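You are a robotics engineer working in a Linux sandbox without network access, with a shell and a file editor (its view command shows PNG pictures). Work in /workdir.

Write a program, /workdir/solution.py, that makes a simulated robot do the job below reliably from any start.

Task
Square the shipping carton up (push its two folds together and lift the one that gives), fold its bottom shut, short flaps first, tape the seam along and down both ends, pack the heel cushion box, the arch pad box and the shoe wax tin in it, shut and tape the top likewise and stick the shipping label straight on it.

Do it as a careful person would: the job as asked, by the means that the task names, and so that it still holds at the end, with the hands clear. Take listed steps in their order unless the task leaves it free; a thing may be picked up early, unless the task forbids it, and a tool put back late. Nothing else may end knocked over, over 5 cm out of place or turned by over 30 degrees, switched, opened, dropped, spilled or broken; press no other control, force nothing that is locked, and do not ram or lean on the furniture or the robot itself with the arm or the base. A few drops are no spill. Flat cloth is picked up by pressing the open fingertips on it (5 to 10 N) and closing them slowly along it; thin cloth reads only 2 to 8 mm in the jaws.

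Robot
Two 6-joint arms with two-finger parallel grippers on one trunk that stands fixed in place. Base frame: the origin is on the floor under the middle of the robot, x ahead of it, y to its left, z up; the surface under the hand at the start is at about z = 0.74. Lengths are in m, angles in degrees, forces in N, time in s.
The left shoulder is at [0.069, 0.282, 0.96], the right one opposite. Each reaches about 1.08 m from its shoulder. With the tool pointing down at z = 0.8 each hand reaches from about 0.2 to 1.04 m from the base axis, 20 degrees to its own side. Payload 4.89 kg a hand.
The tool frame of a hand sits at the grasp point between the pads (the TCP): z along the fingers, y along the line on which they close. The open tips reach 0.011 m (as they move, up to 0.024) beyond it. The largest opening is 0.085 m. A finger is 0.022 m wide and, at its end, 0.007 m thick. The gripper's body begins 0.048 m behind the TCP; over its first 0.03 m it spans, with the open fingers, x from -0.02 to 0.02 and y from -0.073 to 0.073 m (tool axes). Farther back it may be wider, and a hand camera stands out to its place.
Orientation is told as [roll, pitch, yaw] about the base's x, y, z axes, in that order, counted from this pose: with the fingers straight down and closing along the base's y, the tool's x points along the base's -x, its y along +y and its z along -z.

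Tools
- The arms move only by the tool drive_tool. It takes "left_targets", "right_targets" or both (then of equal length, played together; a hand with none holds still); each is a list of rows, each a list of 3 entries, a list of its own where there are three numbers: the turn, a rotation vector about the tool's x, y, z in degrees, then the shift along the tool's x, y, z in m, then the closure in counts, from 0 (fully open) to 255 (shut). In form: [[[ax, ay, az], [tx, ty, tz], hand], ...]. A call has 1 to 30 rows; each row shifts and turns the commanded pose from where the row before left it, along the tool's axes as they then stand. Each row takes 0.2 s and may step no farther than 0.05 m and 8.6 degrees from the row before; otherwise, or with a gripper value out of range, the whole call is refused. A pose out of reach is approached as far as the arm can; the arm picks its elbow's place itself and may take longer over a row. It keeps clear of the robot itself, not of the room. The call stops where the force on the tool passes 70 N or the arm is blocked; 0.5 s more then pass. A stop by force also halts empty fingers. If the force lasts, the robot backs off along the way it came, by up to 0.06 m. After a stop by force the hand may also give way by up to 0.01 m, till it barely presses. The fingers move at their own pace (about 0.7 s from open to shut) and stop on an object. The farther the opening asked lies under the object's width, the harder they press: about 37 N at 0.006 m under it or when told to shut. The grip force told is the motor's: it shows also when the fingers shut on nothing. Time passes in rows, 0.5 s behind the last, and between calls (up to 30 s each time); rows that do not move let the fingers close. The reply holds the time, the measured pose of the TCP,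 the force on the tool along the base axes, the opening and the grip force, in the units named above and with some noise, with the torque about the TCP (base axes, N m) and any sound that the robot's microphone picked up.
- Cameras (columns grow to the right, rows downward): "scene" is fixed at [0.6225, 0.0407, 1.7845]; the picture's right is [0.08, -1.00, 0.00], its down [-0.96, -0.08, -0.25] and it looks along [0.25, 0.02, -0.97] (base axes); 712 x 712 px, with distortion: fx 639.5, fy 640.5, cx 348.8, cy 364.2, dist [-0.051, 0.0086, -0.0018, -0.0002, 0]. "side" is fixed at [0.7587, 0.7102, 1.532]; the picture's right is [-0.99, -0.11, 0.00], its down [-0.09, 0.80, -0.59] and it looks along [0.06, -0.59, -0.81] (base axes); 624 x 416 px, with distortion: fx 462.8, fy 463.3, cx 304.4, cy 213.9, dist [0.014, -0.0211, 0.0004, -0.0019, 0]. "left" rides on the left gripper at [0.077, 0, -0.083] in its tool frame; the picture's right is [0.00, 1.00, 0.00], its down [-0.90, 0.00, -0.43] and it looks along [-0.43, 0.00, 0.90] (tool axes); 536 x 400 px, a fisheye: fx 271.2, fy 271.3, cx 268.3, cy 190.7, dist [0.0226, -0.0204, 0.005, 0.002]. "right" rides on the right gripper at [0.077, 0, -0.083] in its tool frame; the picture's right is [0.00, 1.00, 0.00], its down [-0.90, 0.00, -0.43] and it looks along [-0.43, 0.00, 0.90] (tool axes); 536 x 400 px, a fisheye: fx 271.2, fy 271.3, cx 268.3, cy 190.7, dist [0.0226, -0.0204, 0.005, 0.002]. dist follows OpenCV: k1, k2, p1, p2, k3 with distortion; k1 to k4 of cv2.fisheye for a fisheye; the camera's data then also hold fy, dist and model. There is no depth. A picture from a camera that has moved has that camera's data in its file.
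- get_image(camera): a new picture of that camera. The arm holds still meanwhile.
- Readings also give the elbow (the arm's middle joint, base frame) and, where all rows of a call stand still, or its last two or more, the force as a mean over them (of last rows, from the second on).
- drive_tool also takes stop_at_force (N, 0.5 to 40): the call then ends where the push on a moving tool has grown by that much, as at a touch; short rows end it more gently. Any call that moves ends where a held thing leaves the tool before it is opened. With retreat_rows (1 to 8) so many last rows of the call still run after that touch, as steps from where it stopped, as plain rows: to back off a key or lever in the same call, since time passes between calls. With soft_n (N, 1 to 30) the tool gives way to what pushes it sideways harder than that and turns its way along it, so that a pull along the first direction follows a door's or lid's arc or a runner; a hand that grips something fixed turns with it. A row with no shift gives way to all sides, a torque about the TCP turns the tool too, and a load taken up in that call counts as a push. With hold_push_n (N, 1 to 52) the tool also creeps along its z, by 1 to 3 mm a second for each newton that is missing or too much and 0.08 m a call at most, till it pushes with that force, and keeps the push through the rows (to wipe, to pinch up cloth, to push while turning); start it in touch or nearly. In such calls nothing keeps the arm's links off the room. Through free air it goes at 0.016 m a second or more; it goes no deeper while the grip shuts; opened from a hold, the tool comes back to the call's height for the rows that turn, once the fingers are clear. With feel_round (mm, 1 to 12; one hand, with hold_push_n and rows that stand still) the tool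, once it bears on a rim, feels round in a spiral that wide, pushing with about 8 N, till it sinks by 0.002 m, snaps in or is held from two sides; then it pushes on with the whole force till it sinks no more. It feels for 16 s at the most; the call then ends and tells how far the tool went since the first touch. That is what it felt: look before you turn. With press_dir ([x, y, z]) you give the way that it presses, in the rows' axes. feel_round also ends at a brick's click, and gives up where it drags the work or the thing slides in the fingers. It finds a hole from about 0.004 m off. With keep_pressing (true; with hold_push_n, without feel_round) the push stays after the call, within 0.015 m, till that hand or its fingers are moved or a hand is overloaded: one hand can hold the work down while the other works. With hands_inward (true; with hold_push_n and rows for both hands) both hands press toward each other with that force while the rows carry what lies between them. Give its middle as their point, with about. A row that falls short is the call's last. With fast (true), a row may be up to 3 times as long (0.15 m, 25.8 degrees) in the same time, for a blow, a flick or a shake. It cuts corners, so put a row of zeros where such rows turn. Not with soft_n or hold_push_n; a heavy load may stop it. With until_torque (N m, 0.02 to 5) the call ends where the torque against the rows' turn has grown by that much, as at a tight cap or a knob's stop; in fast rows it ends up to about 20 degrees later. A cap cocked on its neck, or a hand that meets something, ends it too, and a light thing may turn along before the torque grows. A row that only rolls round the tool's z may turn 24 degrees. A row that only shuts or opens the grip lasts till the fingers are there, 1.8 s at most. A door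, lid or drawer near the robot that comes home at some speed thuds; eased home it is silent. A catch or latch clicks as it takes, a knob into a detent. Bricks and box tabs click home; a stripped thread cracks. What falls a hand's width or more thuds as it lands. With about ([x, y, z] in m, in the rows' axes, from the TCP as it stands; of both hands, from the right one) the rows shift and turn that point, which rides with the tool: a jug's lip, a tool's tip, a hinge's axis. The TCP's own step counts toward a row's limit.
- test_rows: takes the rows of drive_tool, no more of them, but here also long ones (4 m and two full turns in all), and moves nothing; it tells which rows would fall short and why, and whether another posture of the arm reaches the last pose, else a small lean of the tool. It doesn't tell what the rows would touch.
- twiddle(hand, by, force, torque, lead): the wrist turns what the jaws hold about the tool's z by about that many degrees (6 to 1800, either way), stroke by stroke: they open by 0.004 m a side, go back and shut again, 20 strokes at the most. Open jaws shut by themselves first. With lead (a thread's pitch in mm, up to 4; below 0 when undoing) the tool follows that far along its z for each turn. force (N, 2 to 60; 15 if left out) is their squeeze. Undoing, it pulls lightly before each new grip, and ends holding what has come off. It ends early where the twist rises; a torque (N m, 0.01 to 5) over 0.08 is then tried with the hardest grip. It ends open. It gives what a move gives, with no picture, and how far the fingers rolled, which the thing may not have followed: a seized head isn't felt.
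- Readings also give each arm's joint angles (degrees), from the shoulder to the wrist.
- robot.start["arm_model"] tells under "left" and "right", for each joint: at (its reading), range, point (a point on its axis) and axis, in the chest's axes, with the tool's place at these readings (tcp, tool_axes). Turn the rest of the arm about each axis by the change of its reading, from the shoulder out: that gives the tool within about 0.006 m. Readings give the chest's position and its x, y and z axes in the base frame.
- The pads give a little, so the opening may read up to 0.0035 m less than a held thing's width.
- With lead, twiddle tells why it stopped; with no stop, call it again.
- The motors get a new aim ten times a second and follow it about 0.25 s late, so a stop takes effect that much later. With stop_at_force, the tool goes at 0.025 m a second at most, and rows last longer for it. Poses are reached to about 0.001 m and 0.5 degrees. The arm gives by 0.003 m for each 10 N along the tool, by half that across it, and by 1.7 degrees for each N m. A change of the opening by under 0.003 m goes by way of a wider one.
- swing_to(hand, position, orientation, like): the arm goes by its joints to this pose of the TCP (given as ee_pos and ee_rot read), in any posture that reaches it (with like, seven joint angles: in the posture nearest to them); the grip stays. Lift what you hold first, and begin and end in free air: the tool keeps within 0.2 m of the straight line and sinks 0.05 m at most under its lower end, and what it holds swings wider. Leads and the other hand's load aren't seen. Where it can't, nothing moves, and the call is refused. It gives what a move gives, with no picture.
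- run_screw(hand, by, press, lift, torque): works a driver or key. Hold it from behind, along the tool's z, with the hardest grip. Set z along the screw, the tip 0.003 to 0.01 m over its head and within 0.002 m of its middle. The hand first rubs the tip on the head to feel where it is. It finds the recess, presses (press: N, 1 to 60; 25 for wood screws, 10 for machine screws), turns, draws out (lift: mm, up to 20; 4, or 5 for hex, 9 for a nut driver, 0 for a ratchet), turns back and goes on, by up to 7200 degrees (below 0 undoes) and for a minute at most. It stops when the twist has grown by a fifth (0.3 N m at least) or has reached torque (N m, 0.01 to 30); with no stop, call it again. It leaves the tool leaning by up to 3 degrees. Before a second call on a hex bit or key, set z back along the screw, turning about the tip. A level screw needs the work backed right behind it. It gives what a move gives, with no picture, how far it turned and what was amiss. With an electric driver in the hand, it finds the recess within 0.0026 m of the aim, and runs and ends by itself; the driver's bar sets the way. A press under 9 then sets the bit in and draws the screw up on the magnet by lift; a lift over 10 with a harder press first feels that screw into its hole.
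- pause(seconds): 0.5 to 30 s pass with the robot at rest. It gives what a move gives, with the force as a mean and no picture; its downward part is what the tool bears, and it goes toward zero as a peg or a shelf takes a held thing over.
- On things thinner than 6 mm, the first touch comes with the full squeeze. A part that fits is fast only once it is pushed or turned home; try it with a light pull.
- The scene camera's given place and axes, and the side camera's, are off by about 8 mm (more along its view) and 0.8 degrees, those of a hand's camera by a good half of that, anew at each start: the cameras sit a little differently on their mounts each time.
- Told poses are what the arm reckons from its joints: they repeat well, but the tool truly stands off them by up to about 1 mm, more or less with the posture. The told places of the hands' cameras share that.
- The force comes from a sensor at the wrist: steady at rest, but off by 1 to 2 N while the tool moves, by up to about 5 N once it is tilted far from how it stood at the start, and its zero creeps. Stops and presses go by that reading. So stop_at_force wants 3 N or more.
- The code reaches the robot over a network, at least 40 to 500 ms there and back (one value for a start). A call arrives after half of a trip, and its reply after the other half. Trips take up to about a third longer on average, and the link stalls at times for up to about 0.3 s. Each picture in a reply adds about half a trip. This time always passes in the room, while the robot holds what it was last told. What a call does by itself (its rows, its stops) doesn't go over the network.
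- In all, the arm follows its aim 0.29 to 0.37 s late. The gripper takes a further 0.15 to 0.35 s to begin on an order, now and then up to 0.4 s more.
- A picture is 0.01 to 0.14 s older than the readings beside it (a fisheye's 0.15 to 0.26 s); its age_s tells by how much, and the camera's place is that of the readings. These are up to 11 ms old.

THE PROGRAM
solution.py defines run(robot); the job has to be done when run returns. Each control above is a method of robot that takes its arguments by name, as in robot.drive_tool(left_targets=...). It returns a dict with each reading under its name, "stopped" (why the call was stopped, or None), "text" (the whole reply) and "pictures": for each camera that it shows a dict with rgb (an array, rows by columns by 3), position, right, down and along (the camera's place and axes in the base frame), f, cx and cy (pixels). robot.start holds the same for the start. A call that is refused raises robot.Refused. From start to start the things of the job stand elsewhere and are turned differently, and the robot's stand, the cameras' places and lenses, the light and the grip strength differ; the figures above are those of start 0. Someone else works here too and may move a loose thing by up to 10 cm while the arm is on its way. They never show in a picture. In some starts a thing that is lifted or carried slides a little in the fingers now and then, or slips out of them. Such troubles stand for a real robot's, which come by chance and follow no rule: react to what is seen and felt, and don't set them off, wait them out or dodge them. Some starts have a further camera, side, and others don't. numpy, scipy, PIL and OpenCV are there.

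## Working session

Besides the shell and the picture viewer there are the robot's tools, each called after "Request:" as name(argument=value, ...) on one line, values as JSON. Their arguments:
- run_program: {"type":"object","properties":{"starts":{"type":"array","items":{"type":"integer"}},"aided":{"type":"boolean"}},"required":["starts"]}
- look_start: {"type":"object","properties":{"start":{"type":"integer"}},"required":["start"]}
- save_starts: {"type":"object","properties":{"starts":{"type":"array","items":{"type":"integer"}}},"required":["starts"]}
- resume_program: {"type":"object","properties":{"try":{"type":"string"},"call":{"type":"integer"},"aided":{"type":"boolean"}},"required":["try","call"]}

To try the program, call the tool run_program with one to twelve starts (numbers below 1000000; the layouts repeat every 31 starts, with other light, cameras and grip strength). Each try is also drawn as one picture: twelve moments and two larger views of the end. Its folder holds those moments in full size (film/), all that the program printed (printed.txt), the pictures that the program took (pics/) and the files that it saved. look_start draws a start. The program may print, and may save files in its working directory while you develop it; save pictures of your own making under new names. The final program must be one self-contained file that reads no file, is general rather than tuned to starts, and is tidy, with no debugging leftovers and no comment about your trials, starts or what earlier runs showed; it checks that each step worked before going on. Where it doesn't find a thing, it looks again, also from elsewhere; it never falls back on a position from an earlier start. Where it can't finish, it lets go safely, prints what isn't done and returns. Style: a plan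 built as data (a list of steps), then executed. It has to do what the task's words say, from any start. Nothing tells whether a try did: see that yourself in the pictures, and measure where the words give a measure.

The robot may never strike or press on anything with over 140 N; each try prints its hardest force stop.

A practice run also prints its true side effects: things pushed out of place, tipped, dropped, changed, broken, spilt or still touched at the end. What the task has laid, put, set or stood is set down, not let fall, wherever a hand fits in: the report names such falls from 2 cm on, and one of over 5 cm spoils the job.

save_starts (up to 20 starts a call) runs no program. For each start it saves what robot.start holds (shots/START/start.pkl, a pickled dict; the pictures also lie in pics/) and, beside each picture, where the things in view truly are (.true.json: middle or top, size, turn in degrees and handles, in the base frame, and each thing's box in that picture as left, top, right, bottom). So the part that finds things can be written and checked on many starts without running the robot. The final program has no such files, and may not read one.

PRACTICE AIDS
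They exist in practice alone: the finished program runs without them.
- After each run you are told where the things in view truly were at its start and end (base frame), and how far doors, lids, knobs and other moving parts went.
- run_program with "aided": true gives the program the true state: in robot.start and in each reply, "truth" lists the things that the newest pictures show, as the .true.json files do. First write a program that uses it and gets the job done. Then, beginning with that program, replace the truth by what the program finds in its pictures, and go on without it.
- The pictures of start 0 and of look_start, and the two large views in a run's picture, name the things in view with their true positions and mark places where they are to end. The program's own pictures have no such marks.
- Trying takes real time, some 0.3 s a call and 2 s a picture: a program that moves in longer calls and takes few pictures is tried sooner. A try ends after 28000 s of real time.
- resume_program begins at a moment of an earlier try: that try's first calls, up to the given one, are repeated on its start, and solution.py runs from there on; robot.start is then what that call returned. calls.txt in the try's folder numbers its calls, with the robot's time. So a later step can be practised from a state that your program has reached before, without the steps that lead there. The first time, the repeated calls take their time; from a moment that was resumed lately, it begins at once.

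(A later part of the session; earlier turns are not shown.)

View /workdir/v/a.png

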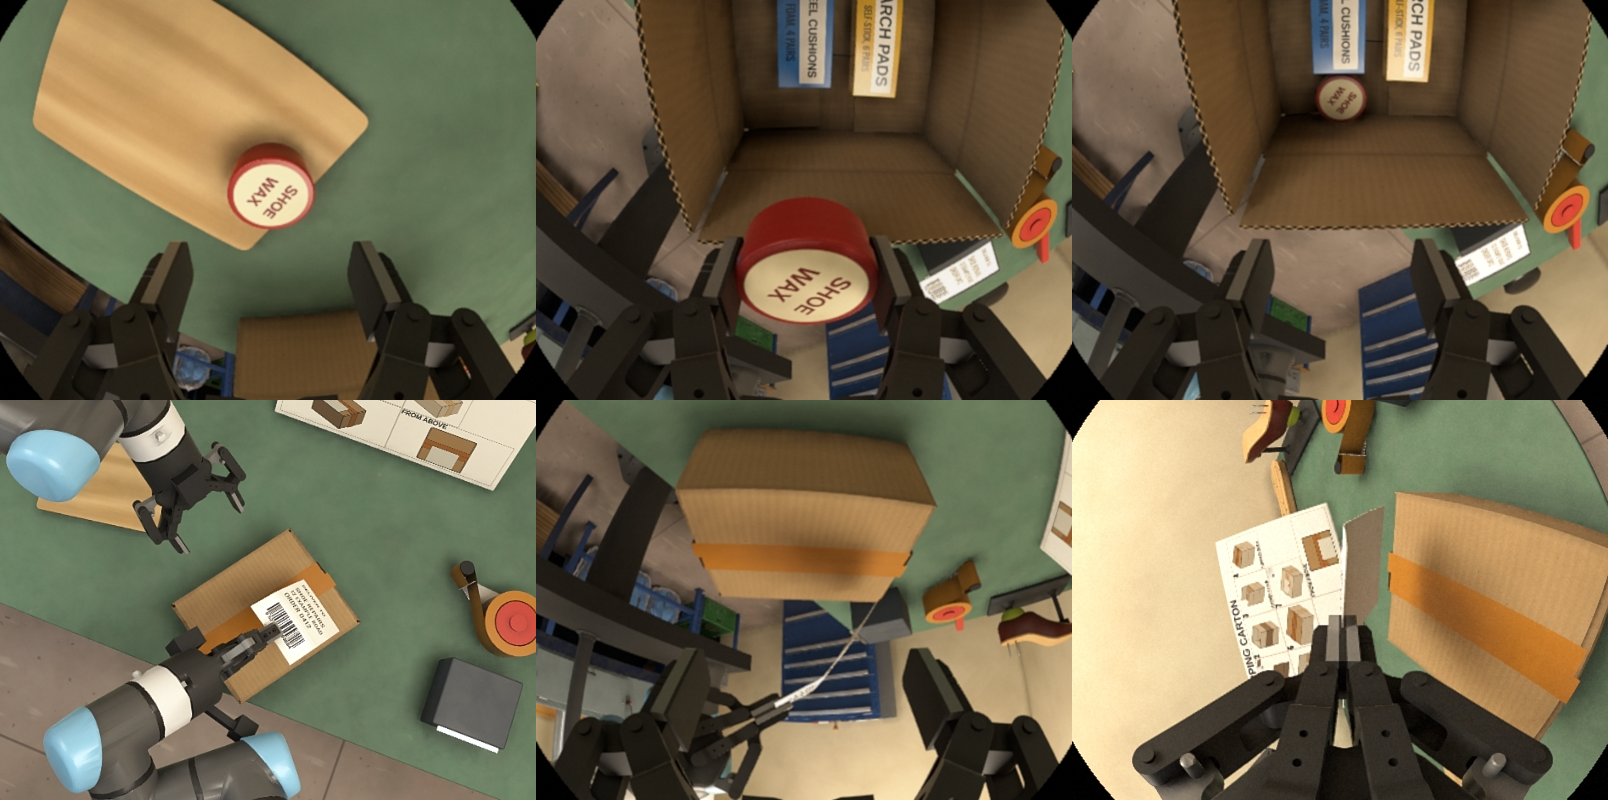

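```bash
cd /workdir && for r in 028_start0 028_start22 028_start8 029_start0 029_start22 029_start3; do echo "## $r"; sed -n '/== step 1 /,/== step 2/p' runs/$r/log.txt | cut -c1-190 | head -14; done; cat tools/dry2.py; cat tools/dryall.sh
```

```text
## 028_start0
== step 1 make room at the folds of the carton after call 13
      choose [0.15, 0] 0.067
 14  29.0 make_room:1187/tr/ap[25] |l 863 147 860 F-0.1 -0.2 -0.2 o52.4 |r 774 -140 860 F0.2 -0.5 -0.1 o52.0
   loc#6 carton 818.1 3.2 -17.3 2.0 0.0 0.0 | sh 0.93 fm 92 n 307 fits 1 cpu 0.1
 19  33.4 make_room:1189[2] |l 863 146 786 F-0.8 -0.2 0.5 o52.4 |r 774 -140 785 F0.0 -0.6 0.2 o52.4
 20  38.9 make_room:1190[22] |l 734 173 771 F2.3 1.7 11.1 o52.4 |r 770 -126 772 F-0.9 -0.3 14.4 o49.9
 21  40.3 make_room:1191[3] |l 732 173 789 F-0.1 0.9 0.2 o51.6 |r 769 -126 790 F-0.5 -1.1 -0.6 o52.8 STOP stopped in row 3 (right hand): the held thing left the tool; the commanded pose is n
 22  41.6 make_room:1191[2] |l 732 172 860 F0.3 0.0 0.0 o51.6 |r 767 -126 859 F0.4 -0.1 -0.8 o52.8
 23  46.8 make_room:1193/tr/fi[19] |l 611 102 1015 F0.5 1.0 -0.6 o85.2 |r 657 -107 1014 F0.2 0.4 -0.5 o85.2
   loc#7 carton 763.7 25.6 9.3 2.0 0.0 0.0 | sh 0.99 fm 220 n 602 fits 1 cpu 0.1
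FAILURE the carton did not slide along [('make_room', 1194), ('require', 1724), ('require', 1130)]
PRINT Could not make room at the folds of the carton: the carton did not slide along.
PRINT Not done: make room at the folds of the carton; push the folds together and lift one; set the carton square; stand it bottom up; turn its bottom seam to the gun; fold the short bottom 
## 028_start22
== step 1 make room at the folds of the carton after call 17
      choose [0.15, 0] 0.075
 18  32.8 make_room:1187/tr/ap[26] |l 866 194 860 F0.5 -0.3 0.5 o52.6 |r 732 -75 860 F0.7 0.7 0.9 o52.6
   loc#7 carton 798.3 57.5 -26.6 2.0 0.0 0.0 | sh 0.92 fm 96 n 332 fits 1 cpu 0.1 | err 0.3 -1.0 -0.1 0.0 0.0 0.0 lw=2 z742 tilt0
 23  36.6 make_room:1189[2] |l 866 192 785 F0.3 0.2 0.6 o52.6 |r 731 -77 786 F0.5 1.1 1.7 o52.6
 24  42.1 make_room:1190[23] |l 754 219 770 F6.5 -1.2 11.2 o54.0 |r 752 -81 772 F2.5 -1.6 15.3 o54.4
 25  43.4 make_room:1191[3] |l 752 221 792 F2.4 1.5 -2.7 o51.5 |r 751 -81 791 F1.0 -0.4 -2.1 o51.8 STOP stopped in row 3 (left hand): the held thing left the tool; the commanded pose is now 
 26  44.7 make_room:1191[2] |l 748 218 863 F0.3 0.1 -0.2 o51.5 |r 747 -80 863 F1.2 0.2 0.1 o51.8
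 27  50.0 make_room:1193/tr/fi[20] |l 608 148 1017 F0.2 1.3 1.0 o85.3 |r 654 -61 1018 F0.7 1.0 1.2 o85.0
   loc#8 carton 753.2 70.8 -0.5 2.0 0.0 0.0 | sh 1.00 fm 205 n 548 fits 1 cpu 0.1 | err 0.7 0.8 0.1 0.0 0.0 0.0 lw=2 z742 tilt0
== step 2 push the folds together and lift one after call 31
## 028_start8
== step 1 make room at the folds of the carton after call 13
      choose [0.15, 0] 0.046
 14  23.6 make_room:1187/tr/ap[20] |l 796 178 860 F0.4 0.0 -1.0 o52.5 |r 878 -111 860 F-0.8 0.4 -0.2 o52.5
   loc#6 carton 837.2 33.3 15.6 2.0 0.0 0.0 | sh 0.97 fm 82 n 307 fits 1 cpu 0.1 | err 0.7 0.8 -0.2 0.0 0.0 0.0 lw=2 z742 tilt0
 19  26.4 make_room:1189[2] |l 797 178 785 F-0.2 0.0 0.8 o52.5 |r 877 -111 786 F-0.4 0.5 1.0 o52.5
 20  30.5 make_room:1190[17] |l 752 191 770 F5.0 0.7 11.0 o53.8 |r 754 -108 773 F7.5 -0.6 14.2 o54.1
 21  31.6 make_room:1191[3] |l 752 193 786 F2.3 1.8 -3.9 o51.2 |r 752 -110 785 F2.8 -0.4 -3.5 o42.2 STOP stopped in row 3 (left hand): the held thing left the tool; the commanded pose is now
 22  33.3 make_room:1191[2] |l 746 190 866 F-0.6 -0.2 -0.5 o52.5 |r 747 -108 865 F-1.0 0.0 0.3 o52.5
 23  38.4 make_room:1193/tr/fi[20] |l 607 120 1019 F0.3 0.4 0.2 o85.1 |r 654 -90 1020 F0.7 -0.3 -0.2 o85.1
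   loc#7 carton 754.2 41.3 -0.0 2.0 0.0 0.0 | sh 1.00 fm 203 n 554 fits 1 cpu 0.1 | err 0.2 1.3 -0.0 0.0 0.0 0.0 lw=2 z742 tilt0
== step 2 push the folds together and lift one after call 27
## 029_start0
== step 1 make room at the folds of the carton after call 13
      choose [0.15, 0] 0.067
 14  31.9 make_room:1187/tr/ap[25] |l 863 147 860 F0.0 -0.2 0.7 o52.4 |r 773 -140 860 F0.3 -0.1 -0.4 o52.4
   loc#6 carton 818.0 3.2 -17.3 2.0 0.0 0.0 | sh 0.93 fm 91 n 309 fits 1 cpu 0.2
 19  36.5 make_room:1189[2] |l 862 147 785 F-0.3 0.6 0.2 o52.4 |r 773 -140 785 F-0.1 0.0 0.5 o52.4
 20  42.0 make_room:1190[23] |l 734 173 770 F1.8 2.1 11.7 o51.6 |r 769 -125 771 F-0.2 0.9 14.2 o53.6
 21  43.4 make_room:1191[3] |l 732 172 790 F-0.7 -0.2 0.9 o55.6 |r 768 -127 790 F-0.4 -1.5 0.0 o52.0 STOP stopped in row 3 (right hand): the held thing left the tool; the commanded pose is n
 22  44.7 make_room:1191[2] |l 732 172 859 F0.2 0.3 -0.1 o52.4 |r 768 -125 859 F0.6 0.3 -0.4 o52.0
 23  50.1 make_room:1193/tr/fi[19] |l 612 103 1014 F0.8 0.6 -0.5 o85.2 |r 659 -107 1014 F1.2 -0.8 -0.2 o85.2
   loc#7 carton 766.5 26.2 7.6 2.0 0.0 0.0 | sh 0.99 fm 225 n 608 fits 1 cpu 0.2
== step 2 push the folds together and lift one after call 27
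## 029_start22
== step 1 make room at the folds of the carton after call 17
      choose [0.15, 0] 0.075
 18  36.0 make_room:1187/tr/ap[26] |l 866 193 860 F0.2 0.0 -0.3 o52.6 |r 732 -76 860 F0.8 0.2 1.3 o52.6
   loc#7 carton 798.4 57.4 -26.5 2.0 0.0 0.0 | sh 0.92 fm 96 n 330 fits 1 cpu 0.2 | err 0.4 -1.1 -0.1 0.0 0.0 0.0 lw=2 z742 tilt0
 23  40.0 make_room:1189[2] |l 866 192 785 F0.7 -0.3 0.4 o52.6 |r 732 -77 785 F0.2 0.9 2.1 o52.6
 24  45.7 make_room:1190[24] |l 754 219 770 F5.7 -1.7 10.6 o54.0 |r 753 -81 772 F4.5 -1.4 15.6 o54.4
 25  47.0 make_room:1191[3] |l 753 220 792 F2.3 0.0 -4.1 o51.5 |r 752 -81 791 F1.8 0.4 -4.7 o51.8 STOP stopped in row 3 (left hand): the held thing left the tool; the commanded pose is now t
 26  48.3 make_room:1191[2] |l 747 219 862 F0.7 -0.2 -0.6 o51.5 |r 747 -80 863 F-0.2 0.7 1.7 o51.8
 27  53.8 make_room:1193/tr/fi[20] |l 608 149 1016 F0.5 1.4 1.1 o85.3 |r 654 -60 1017 F0.3 0.9 1.3 o85.0
   loc#8 carton 753.1 70.7 -0.4 2.0 0.0 0.0 | sh 1.00 fm 205 n 548 fits 1 cpu 0.2 | err 0.6 0.7 0.1 0.0 0.0 0.0 lw=2 z742 tilt0
== step 2 push the folds together and lift one after call 31
## 029_start3
== step 1 make room at the folds of the carton after call 13
== step 2 push the folds together and lift one after call 13
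# dry2.py starts... : kinematic dry run of the whole plan with stubbed vision
import sys,os,time,pickle,builtins
src=''.join(open('/workdir/dev/%s.py'%n).read() for n in('core','sight','scene','job'))
exec(compile(src,'solution.py','exec'))
TR=pickle.load(open('/workdir/tools/truth2.pkl','rb')); np.set_printoptions(precision=3,suppress=True,linewidth=200)
VERB=os.environ.get('V'); LIM=float(os.environ.get('LIM',0.003))
class Fake:
    def __init__(s,st):
        s.t=0; s.n=0; s.pics=0; s.P={h:Pose(st[h+'_ee_pos'],Rotation.from_euler('xyz',st[h+'_ee_rot'],degrees=True).as_matrix()@DOWN,st[h+'_opening']) for h in HANDS}; s.job=None; s.tq=0; s.start=s.rd(); s.notes={}; s.width=None
    def rd(s):
        d={'t':s.t,'stopped':None,'text':'heard: rip, snap'}; s.tq+=0.6
        for h in HANDS:
            d[h+'_ee_pos']=s.P[h].p.tolist(); d[h+'_ee_rot']=Rotation.from_matrix(s.P[h].R@DOWN).as_euler('xyz',degrees=True).tolist(); d[h+'_opening']=s.P[h].o; d[h+'_contact_force']=[0,0,0]; d[h+'_ft_torque']=[-s.tq*.64,-s.tq*.77,0]
            if s.job and s.width and s.width[0]==h and s.P[h].o<s.width[1]: d[h+'_opening']=s.width[1]
        return d
    def pause(s,seconds): s.t+=seconds+0.3; return s.rd()
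    def drive_tool(s,left_targets=None,right_targets=None,**kw):
        T={h:t for h,t in zip(HANDS,(left_targets,right_targets)) if t}; s.n+=1; n=len(next(iter(T.values()))); worst={}; rig=s.job.rig
        f=sys._getframe().f_back; trav=False
        while f.f_code.co_name in('play','move','travel','grip','roll','approach'): trav|=f.f_code.co_name=='travel'; f=f.f_back
        for i in range(n):
            for h,t in T.items():
                a,d,g=t[i]; P=s.P[h]
                assert np.linalg.norm(d)<=0.05 and np.linalg.norm(a)<=8.6,(a,d)
                q0=joints(h,P); s.P[h]=P=Pose(P.p+P.R@d,P.R@Rotation.from_rotvec(np.radians(a)).as_matrix(),OPEN*(1-g/255)); q=joints(h,P)
                if slack(q)<-2: worst[h+' limit']=np.round(q)
                if np.abs(q-q0).max()>30: worst[h+' jump']=np.round(q-q0)
            if i%2 and i<n-1: continue
            B={h:rig.body(h,s.P[h].opened(max(s.P[h].o,s.width[1] if s.width and s.width[0]==h and rig.load[h] is not None else 0))) for h in HANDS}
            G={'arms':ball_gap(*B.values())}; G.update({h[0]+'-'+k:b.gap(B[h]) for h in T for k,b in rig.room.items()})
            for k,v in G.items():
                if k[2:]=='carton' and not trav and f.f_code.co_name not in('pack','set_down'): continue
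                if k[2:]=='bench' and f.f_code.co_name in('open_up','make_room','set_square','take','set_down','put_back'): continue
                if f.f_code.co_name in('take','set_down','put_back') and (k[2:] in('order board',) or f.f_code.co_name=='take' and k[2:]==f.f_locals['thing'].name and (n==1 or k[2]=='s')): continue
                if f.f_code.co_name=='set_down' and k[2:]=='carton': v=rig.room['carton'].gap(B[k[0]=='l' and 'left' or 'right'][lambda_(B[k[0]=='l' and 'left' or 'right'])]) if 0 else rig.room['carton'].gap((lambda b:b[b[:,2]>TABLE+0.035])(B['left' if k[0]=='l' else 'right']))
                if f.f_code.co_name=='label' and k=='r-label feeder': continue
                if v<LIM: worst[k]=round(float(min(v,worst.get(k,1))),4)
        s.t+=0.2*n+0.8
        if worst: print('   !!',s.title,'|',f.f_code.co_name,f.f_lineno,'travel' if trav else '',worst)
        return s.rd()
def true_places(b,T):
    t=T['shipping carton inside']; y=t['yaw']+90; c=np.array(t['top'])+yawed(y)@vec(0.045,-0.09,0); b.carton.place[:3]=c[0],c[1],y
    ok=True
    for th,n in [(b.gun,'red tape gun'),(b.feeder,'shipping label'),(b.board,'arch pad box')]+[(g,g.name) for g in b.goods.values()]:
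        t=T.get(n)
        if not t and n=='shipping label' and 'label feeder' in T: t=dict(T['label feeder']); t['centre']=np.array(t['centre'])-yawed(t['yaw']+90)@X*0.014
        if not t: print('missing',n); ok=False; continue
        c=np.array(t['centre']); y=t['yaw']
        if th is b.gun: c=c-yawed(y)@vec(-0.1425,0.0515,0)
        if th is b.feeder: y+=90
        th.place[:3]=c[0],c[1],y; b.things.append(th)
    b.things.append(b.carton); b.back=back_of_bench(max(1.02,b.gun.place[0]+0.07),b.carton.place[1]+0.27); b.map_room(); return ok
def shoot(self,*c): self.rig.pause(); self.rig.robot.t+=0.5*len(c); self.rig.robot.pics+=len(c); return []
Bench.shoot=shoot; Bench.locate=lambda *a,**k:True
Job.check_hold=lambda self,h: self.bench.shoot(h)
_take=Job.take
def take(self,hand,thing,grasp,width,*a): self.rig.robot.width=(hand,width); _take(self,hand,thing,grasp,width,*a)
Job.take=take
_sd=Job.set_down
def sd(self,*a): _sd(self,*a); self.rig.robot.width=None
Job.set_down=sd
_choose=Rig.choose
def choose(self,options,stations,ignore=(),enough=0.02):
    o=_choose(self,options,stations,ignore,enough); l=self.leeway(stations(o),ignore)
    if (VERB or l<min(enough-0.004,0.008)) and not isinstance(o,Pose) and not(isinstance(o,tuple) and isinstance(o[0],Pose)): print('      choose',self.robot.title,o,'%.3f'%l)
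    return o
Rig.choose=choose
if __name__=='__main__':
  for s in map(int,sys.argv[1:]):
    st=pickle.load(open(f'/workdir/shots/{s}/start.pkl','rb')); F=Fake(st); F.job=job=Job(F); t0=time.process_time(); print('== start',s); F.title='survey'
    job.rig.travel({h: camera_pose(vec(0.55, 0.03 + 0.3 * SIDE[h], 1.2), vec(0.82, 0.03 + 0.28 * SIDE[h], TABLE)) for h in HANDS})
    if not true_places(job.bench,TR[s]): continue
    print('   flat',job.carton.place[:3],'->',job.sliding_way()[-1:],'work',job.work_place())
    for step in PLAN[1:]:
        F.title=step.title; t1=F.t; c1=time.process_time()
        try: step.action(job,*step.arguments)
        except Failure as e:
            import traceback; print('   FAIL',step.title,e,[(f.name,f.lineno) for f in traceback.extract_tb(e.__traceback__)][1:]); break
        if VERB: print('   %-40s sim %.0f cpu %.1f'%(step.title,F.t-t1,time.process_time()-c1))
    print('   calls',F.n,'pics',F.pics,'sim',round(F.t),'cpu',round(time.process_time()-t0,1))
#!/bin/bash
cd /workdir; export OMP_NUM_THREADS=1 OPENBLAS_NUM_THREADS=1
python3 tools/dry2.py $(seq 0 15) > /tmp/d1.txt 2>&1 & python3 tools/dry2.py $(seq 16 30) > /tmp/d2.txt 2>&1; wait
cat /tmp/d1.txt /tmp/d2.txt | awk '/== start/{h=$3;next} /^   flat/{f=$0;next} /^   calls/{next} {if(h!=""){print "== " h f; h=""} print}' | cut -c1-190
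```

```bash
cd /workdir && grep -l snap runs/0[01][0-9]_*/printed.txt runs/02[0-6]_*/printed.txt 2>/dev/null; for f in $(grep -l snap runs/0[01][0-9]_*/printed.txt runs/02[0-6]_*/printed.txt 2>/dev/null); do echo "## $f"; grep -B7 -A2 snap $f | cut -c1-200 | tail -14; done | head -70
```

```text
(no output)
```

```bash
cd /workdir && grep -rl snap runs/0[0-2]*/*.txt | head; for f in $(grep -rl snap runs/0[01]*/*.txt runs/02[0-6]*/*.txt); do echo "## $f"; grep -B6 -A2 snap $f | cut -c1-220 | tail -12; done | head -70
```

```text
runs/020_start2/log.txt
runs/023_start2/log.txt
runs/024_start2/log.txt
runs/029_start0/log.txt
runs/029_start2/log.txt
## runs/020_start2/log.txt
press t252 roller s-124.0 z-56.5 k0.5 F s-3.4 z-0.4 k-0.3 Tk0.72 o21.9 | L s-1.3 z15.5 k2.2   | gun -142 52 -3 [0.681, -0.011, 0.881] -39.0 90 [90, 90]
press t253 roller s-122.5 z-56.6 k0.6 F s-4.1 z-0.3 k0.3 Tk0.98 o21.9 | L s-0.0 z16.2 k2.6   | gun -141 53 -3 [0.681, -0.01, 0.882] -39.0 90 [90, 90]
wall -0.12236394391967553
corner t257 roller s-109.7 z13.8 k-0.9 F s-0.2 z-0.2 k-0.7 Tk-0.09 o21.9 | L s-1.4 z15.3 k2.0  heard: rip, rip | gun -142 52 -3 [0.681, -0.01, 0.881] -39.0 90 [90, 90]
top t259 roller s-104.3 z10.3 k0.5 F s-0.2 z0.2 k0.1 Tk-0.12 o21.9 | L s-1.4 z15.8 k2.5   | gun -142 52 -3 [0.681, -0.01, 0.881] -39.0 90 [90, 90]
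top t261 roller s-51.1 z9.8 k0.9 F s-0.4 z2.5 k-0.5 Tk-0.07 o21.9 | L s-1.9 z15.7 k1.7   | gun -142 52 -3 [0.681, -0.01, 0.881] -39.0 90 [90, 90]
top t263 roller s-20.9 z9.8 k0.1 F s-0.6 z3.3 k0.1 Tk-0.02 o21.9 | L s-2.0 z15.4 k1.8  heard: snap, rip | gun -141 52 -3 [0.681, -0.01, 0.881] -39.0 90 [90, 90]
FAIL a move was stopped: stopped in row 2 (left hand): the held thing left the tool; the commanded pose is now the measured one
 t=264.0 |l 675.9 112.0 959.8 F0.6 -1.1 1.5 o64.8 |r 744.1 56.9 1132.5 F-2.2 1.2 -5.1 o21.9 STOP stopped in row 2 (left hand): the held thing left the tool; the commanded pose is now the measured one
## runs/023_start2/log.txt
cut10 t297 roller s127.2 z-52.7 k-0.2 F s0.5 z0.4 k-0.6 Tk-0.27 o21.9 | L s4.7 z24.9 k0.3   | gun -142 52 -2 [0.683, -0.009, 0.881] -39.0 90 [90, 90]
cut20 t299 roller s126.7 z-52.4 k-0.2 F s0.3 z-0.4 k-0.4 Tk-0.25 o21.9 | L s4.8 z25.0 k0.4   | gun -142 52 -2 [0.683, -0.009, 0.881] -39.0 90 [90, 90]
cut28 t300 roller s127.5 z-53.2 k-0.0 F s1.3 z-1.5 k-0.2 Tk-0.19 o21.9 | L s4.8 z25.2 k0.4   | gun -142 53 -3 [0.683, -0.009, 0.881] -39.0 90 [90, 90]
cut35 t302 roller s127.0 z-53.5 k-1.1 F s1.4 z-0.9 k-0.6 Tk-0.21 o21.9 | L s4.6 z24.8 k0.4   | gun -142 53 -3 [0.683, -0.009, 0.881] -39.0 90 [90, 90]
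cut42 t303 roller s127.5 z-53.1 k0.0 F s1.1 z-0.4 k-0.5 Tk-0.21 o21.9 | L s4.4 z24.5 k0.4   | gun -142 52 -3 [0.683, -0.009, 0.881] -39.0 90 [90, 90]
cut48 t305 roller s127.6 z-52.6 k-0.6 F s-0.2 z-0.8 k0.1 Tk-0.19 o21.9 | L s4.8 z24.7 k0.7   | gun -142 52 -3 [0.683, -0.009, 0.881] -39.0 90 [90, 90]
cut54 t306 roller s129.9 z-53.3 k-0.1 F s2.7 z-0.3 k-1.1 Tk-0.44 o21.9 | L s3.9 z25.0 k0.6  heard: snap | gun -142 52 -3 [0.683, -0.009, 0.881] -39.0 90 [90, 90]
away t308 roller s153.2 z-52.8 k-0.6 F s0.2 z-0.9 k0.1 Tk-0.17 o21.9 | L s4.2 z25.2 k0.8   | gun -142 51 -3 [0.683, -0.009, 0.881] -39.0 90 [90, 90]
## runs/024_start2/log.txt
down t291 roller s123.0 z-26.1 k1.0 F s5.6 z0.3 k-0.5 Tk-0.29 o21.9 | L s-0.1 z16.6 k0.9  heard: rip | gun -142 52 -2 [0.683, -0.011, 0.881] -39.0 90 [90, 90]
down t292 roller s123.0 z-40.3 k0.9 F s4.5 z0.9 k-0.6 Tk-0.30 o21.9 | L s0.5 z16.5 k0.8   | gun -142 52 -2 [0.683, -0.011, 0.881] -39.0 90 [90, 90]
down t294 roller s122.9 z-54.7 k0.7 F s5.3 z1.4 k0.4 Tk-0.31 o21.9 | L s0.0 z16.6 k0.8  heard: rip | gun -142 52 -2 [0.683, -0.011, 0.881] -39.0 90 [90, 90]
cut25 t296 roller s122.7 z-53.4 k-0.2 F s0.3 z-0.2 k-0.7 Tk-0.24 o21.9 | L s-0.7 z16.5 k1.1   | gun -142 53 -2 [0.683, -0.012, 0.881] -39.0 90 [90, 90]
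cut42 t298 roller s124.2 z-52.4 k0.7 F s1.5 z-0.4 k0.4 Tk-0.40 o21.9 | L s0.1 z16.4 k0.6   | gun -142 52 -3 [0.683, -0.012, 0.881] -39.0 90 [90, 90]
cut48 t299 roller s124.2 z-52.7 k0.7 F s1.5 z-0.2 k-0.8 Tk-0.41 o21.9 | L s-0.1 z16.8 k0.6   | gun -142 52 -2 [0.683, -0.012, 0.881] -39.0 90 [90, 90]
cut52 t300 roller s125.8 z-52.3 k0.5 F s4.8 z0.0 k0.8 Tk-0.58 o21.9 | L s-0.2 z16.2 k0.5  heard: snap | gun -142 52 -3 [0.683, -0.012, 0.881] -39.0 90 [90, 90]
away t303 roller s149.2 z-52.5 k0.1 F s0.1 z0.5 k-0.7 Tk-0.17 o21.9 | L s-0.1 z0.3 k0.6   | gun -142 52 -3 [0.683, -0.012, 0.881] -39.0 90 [90, 90]
view 25
```

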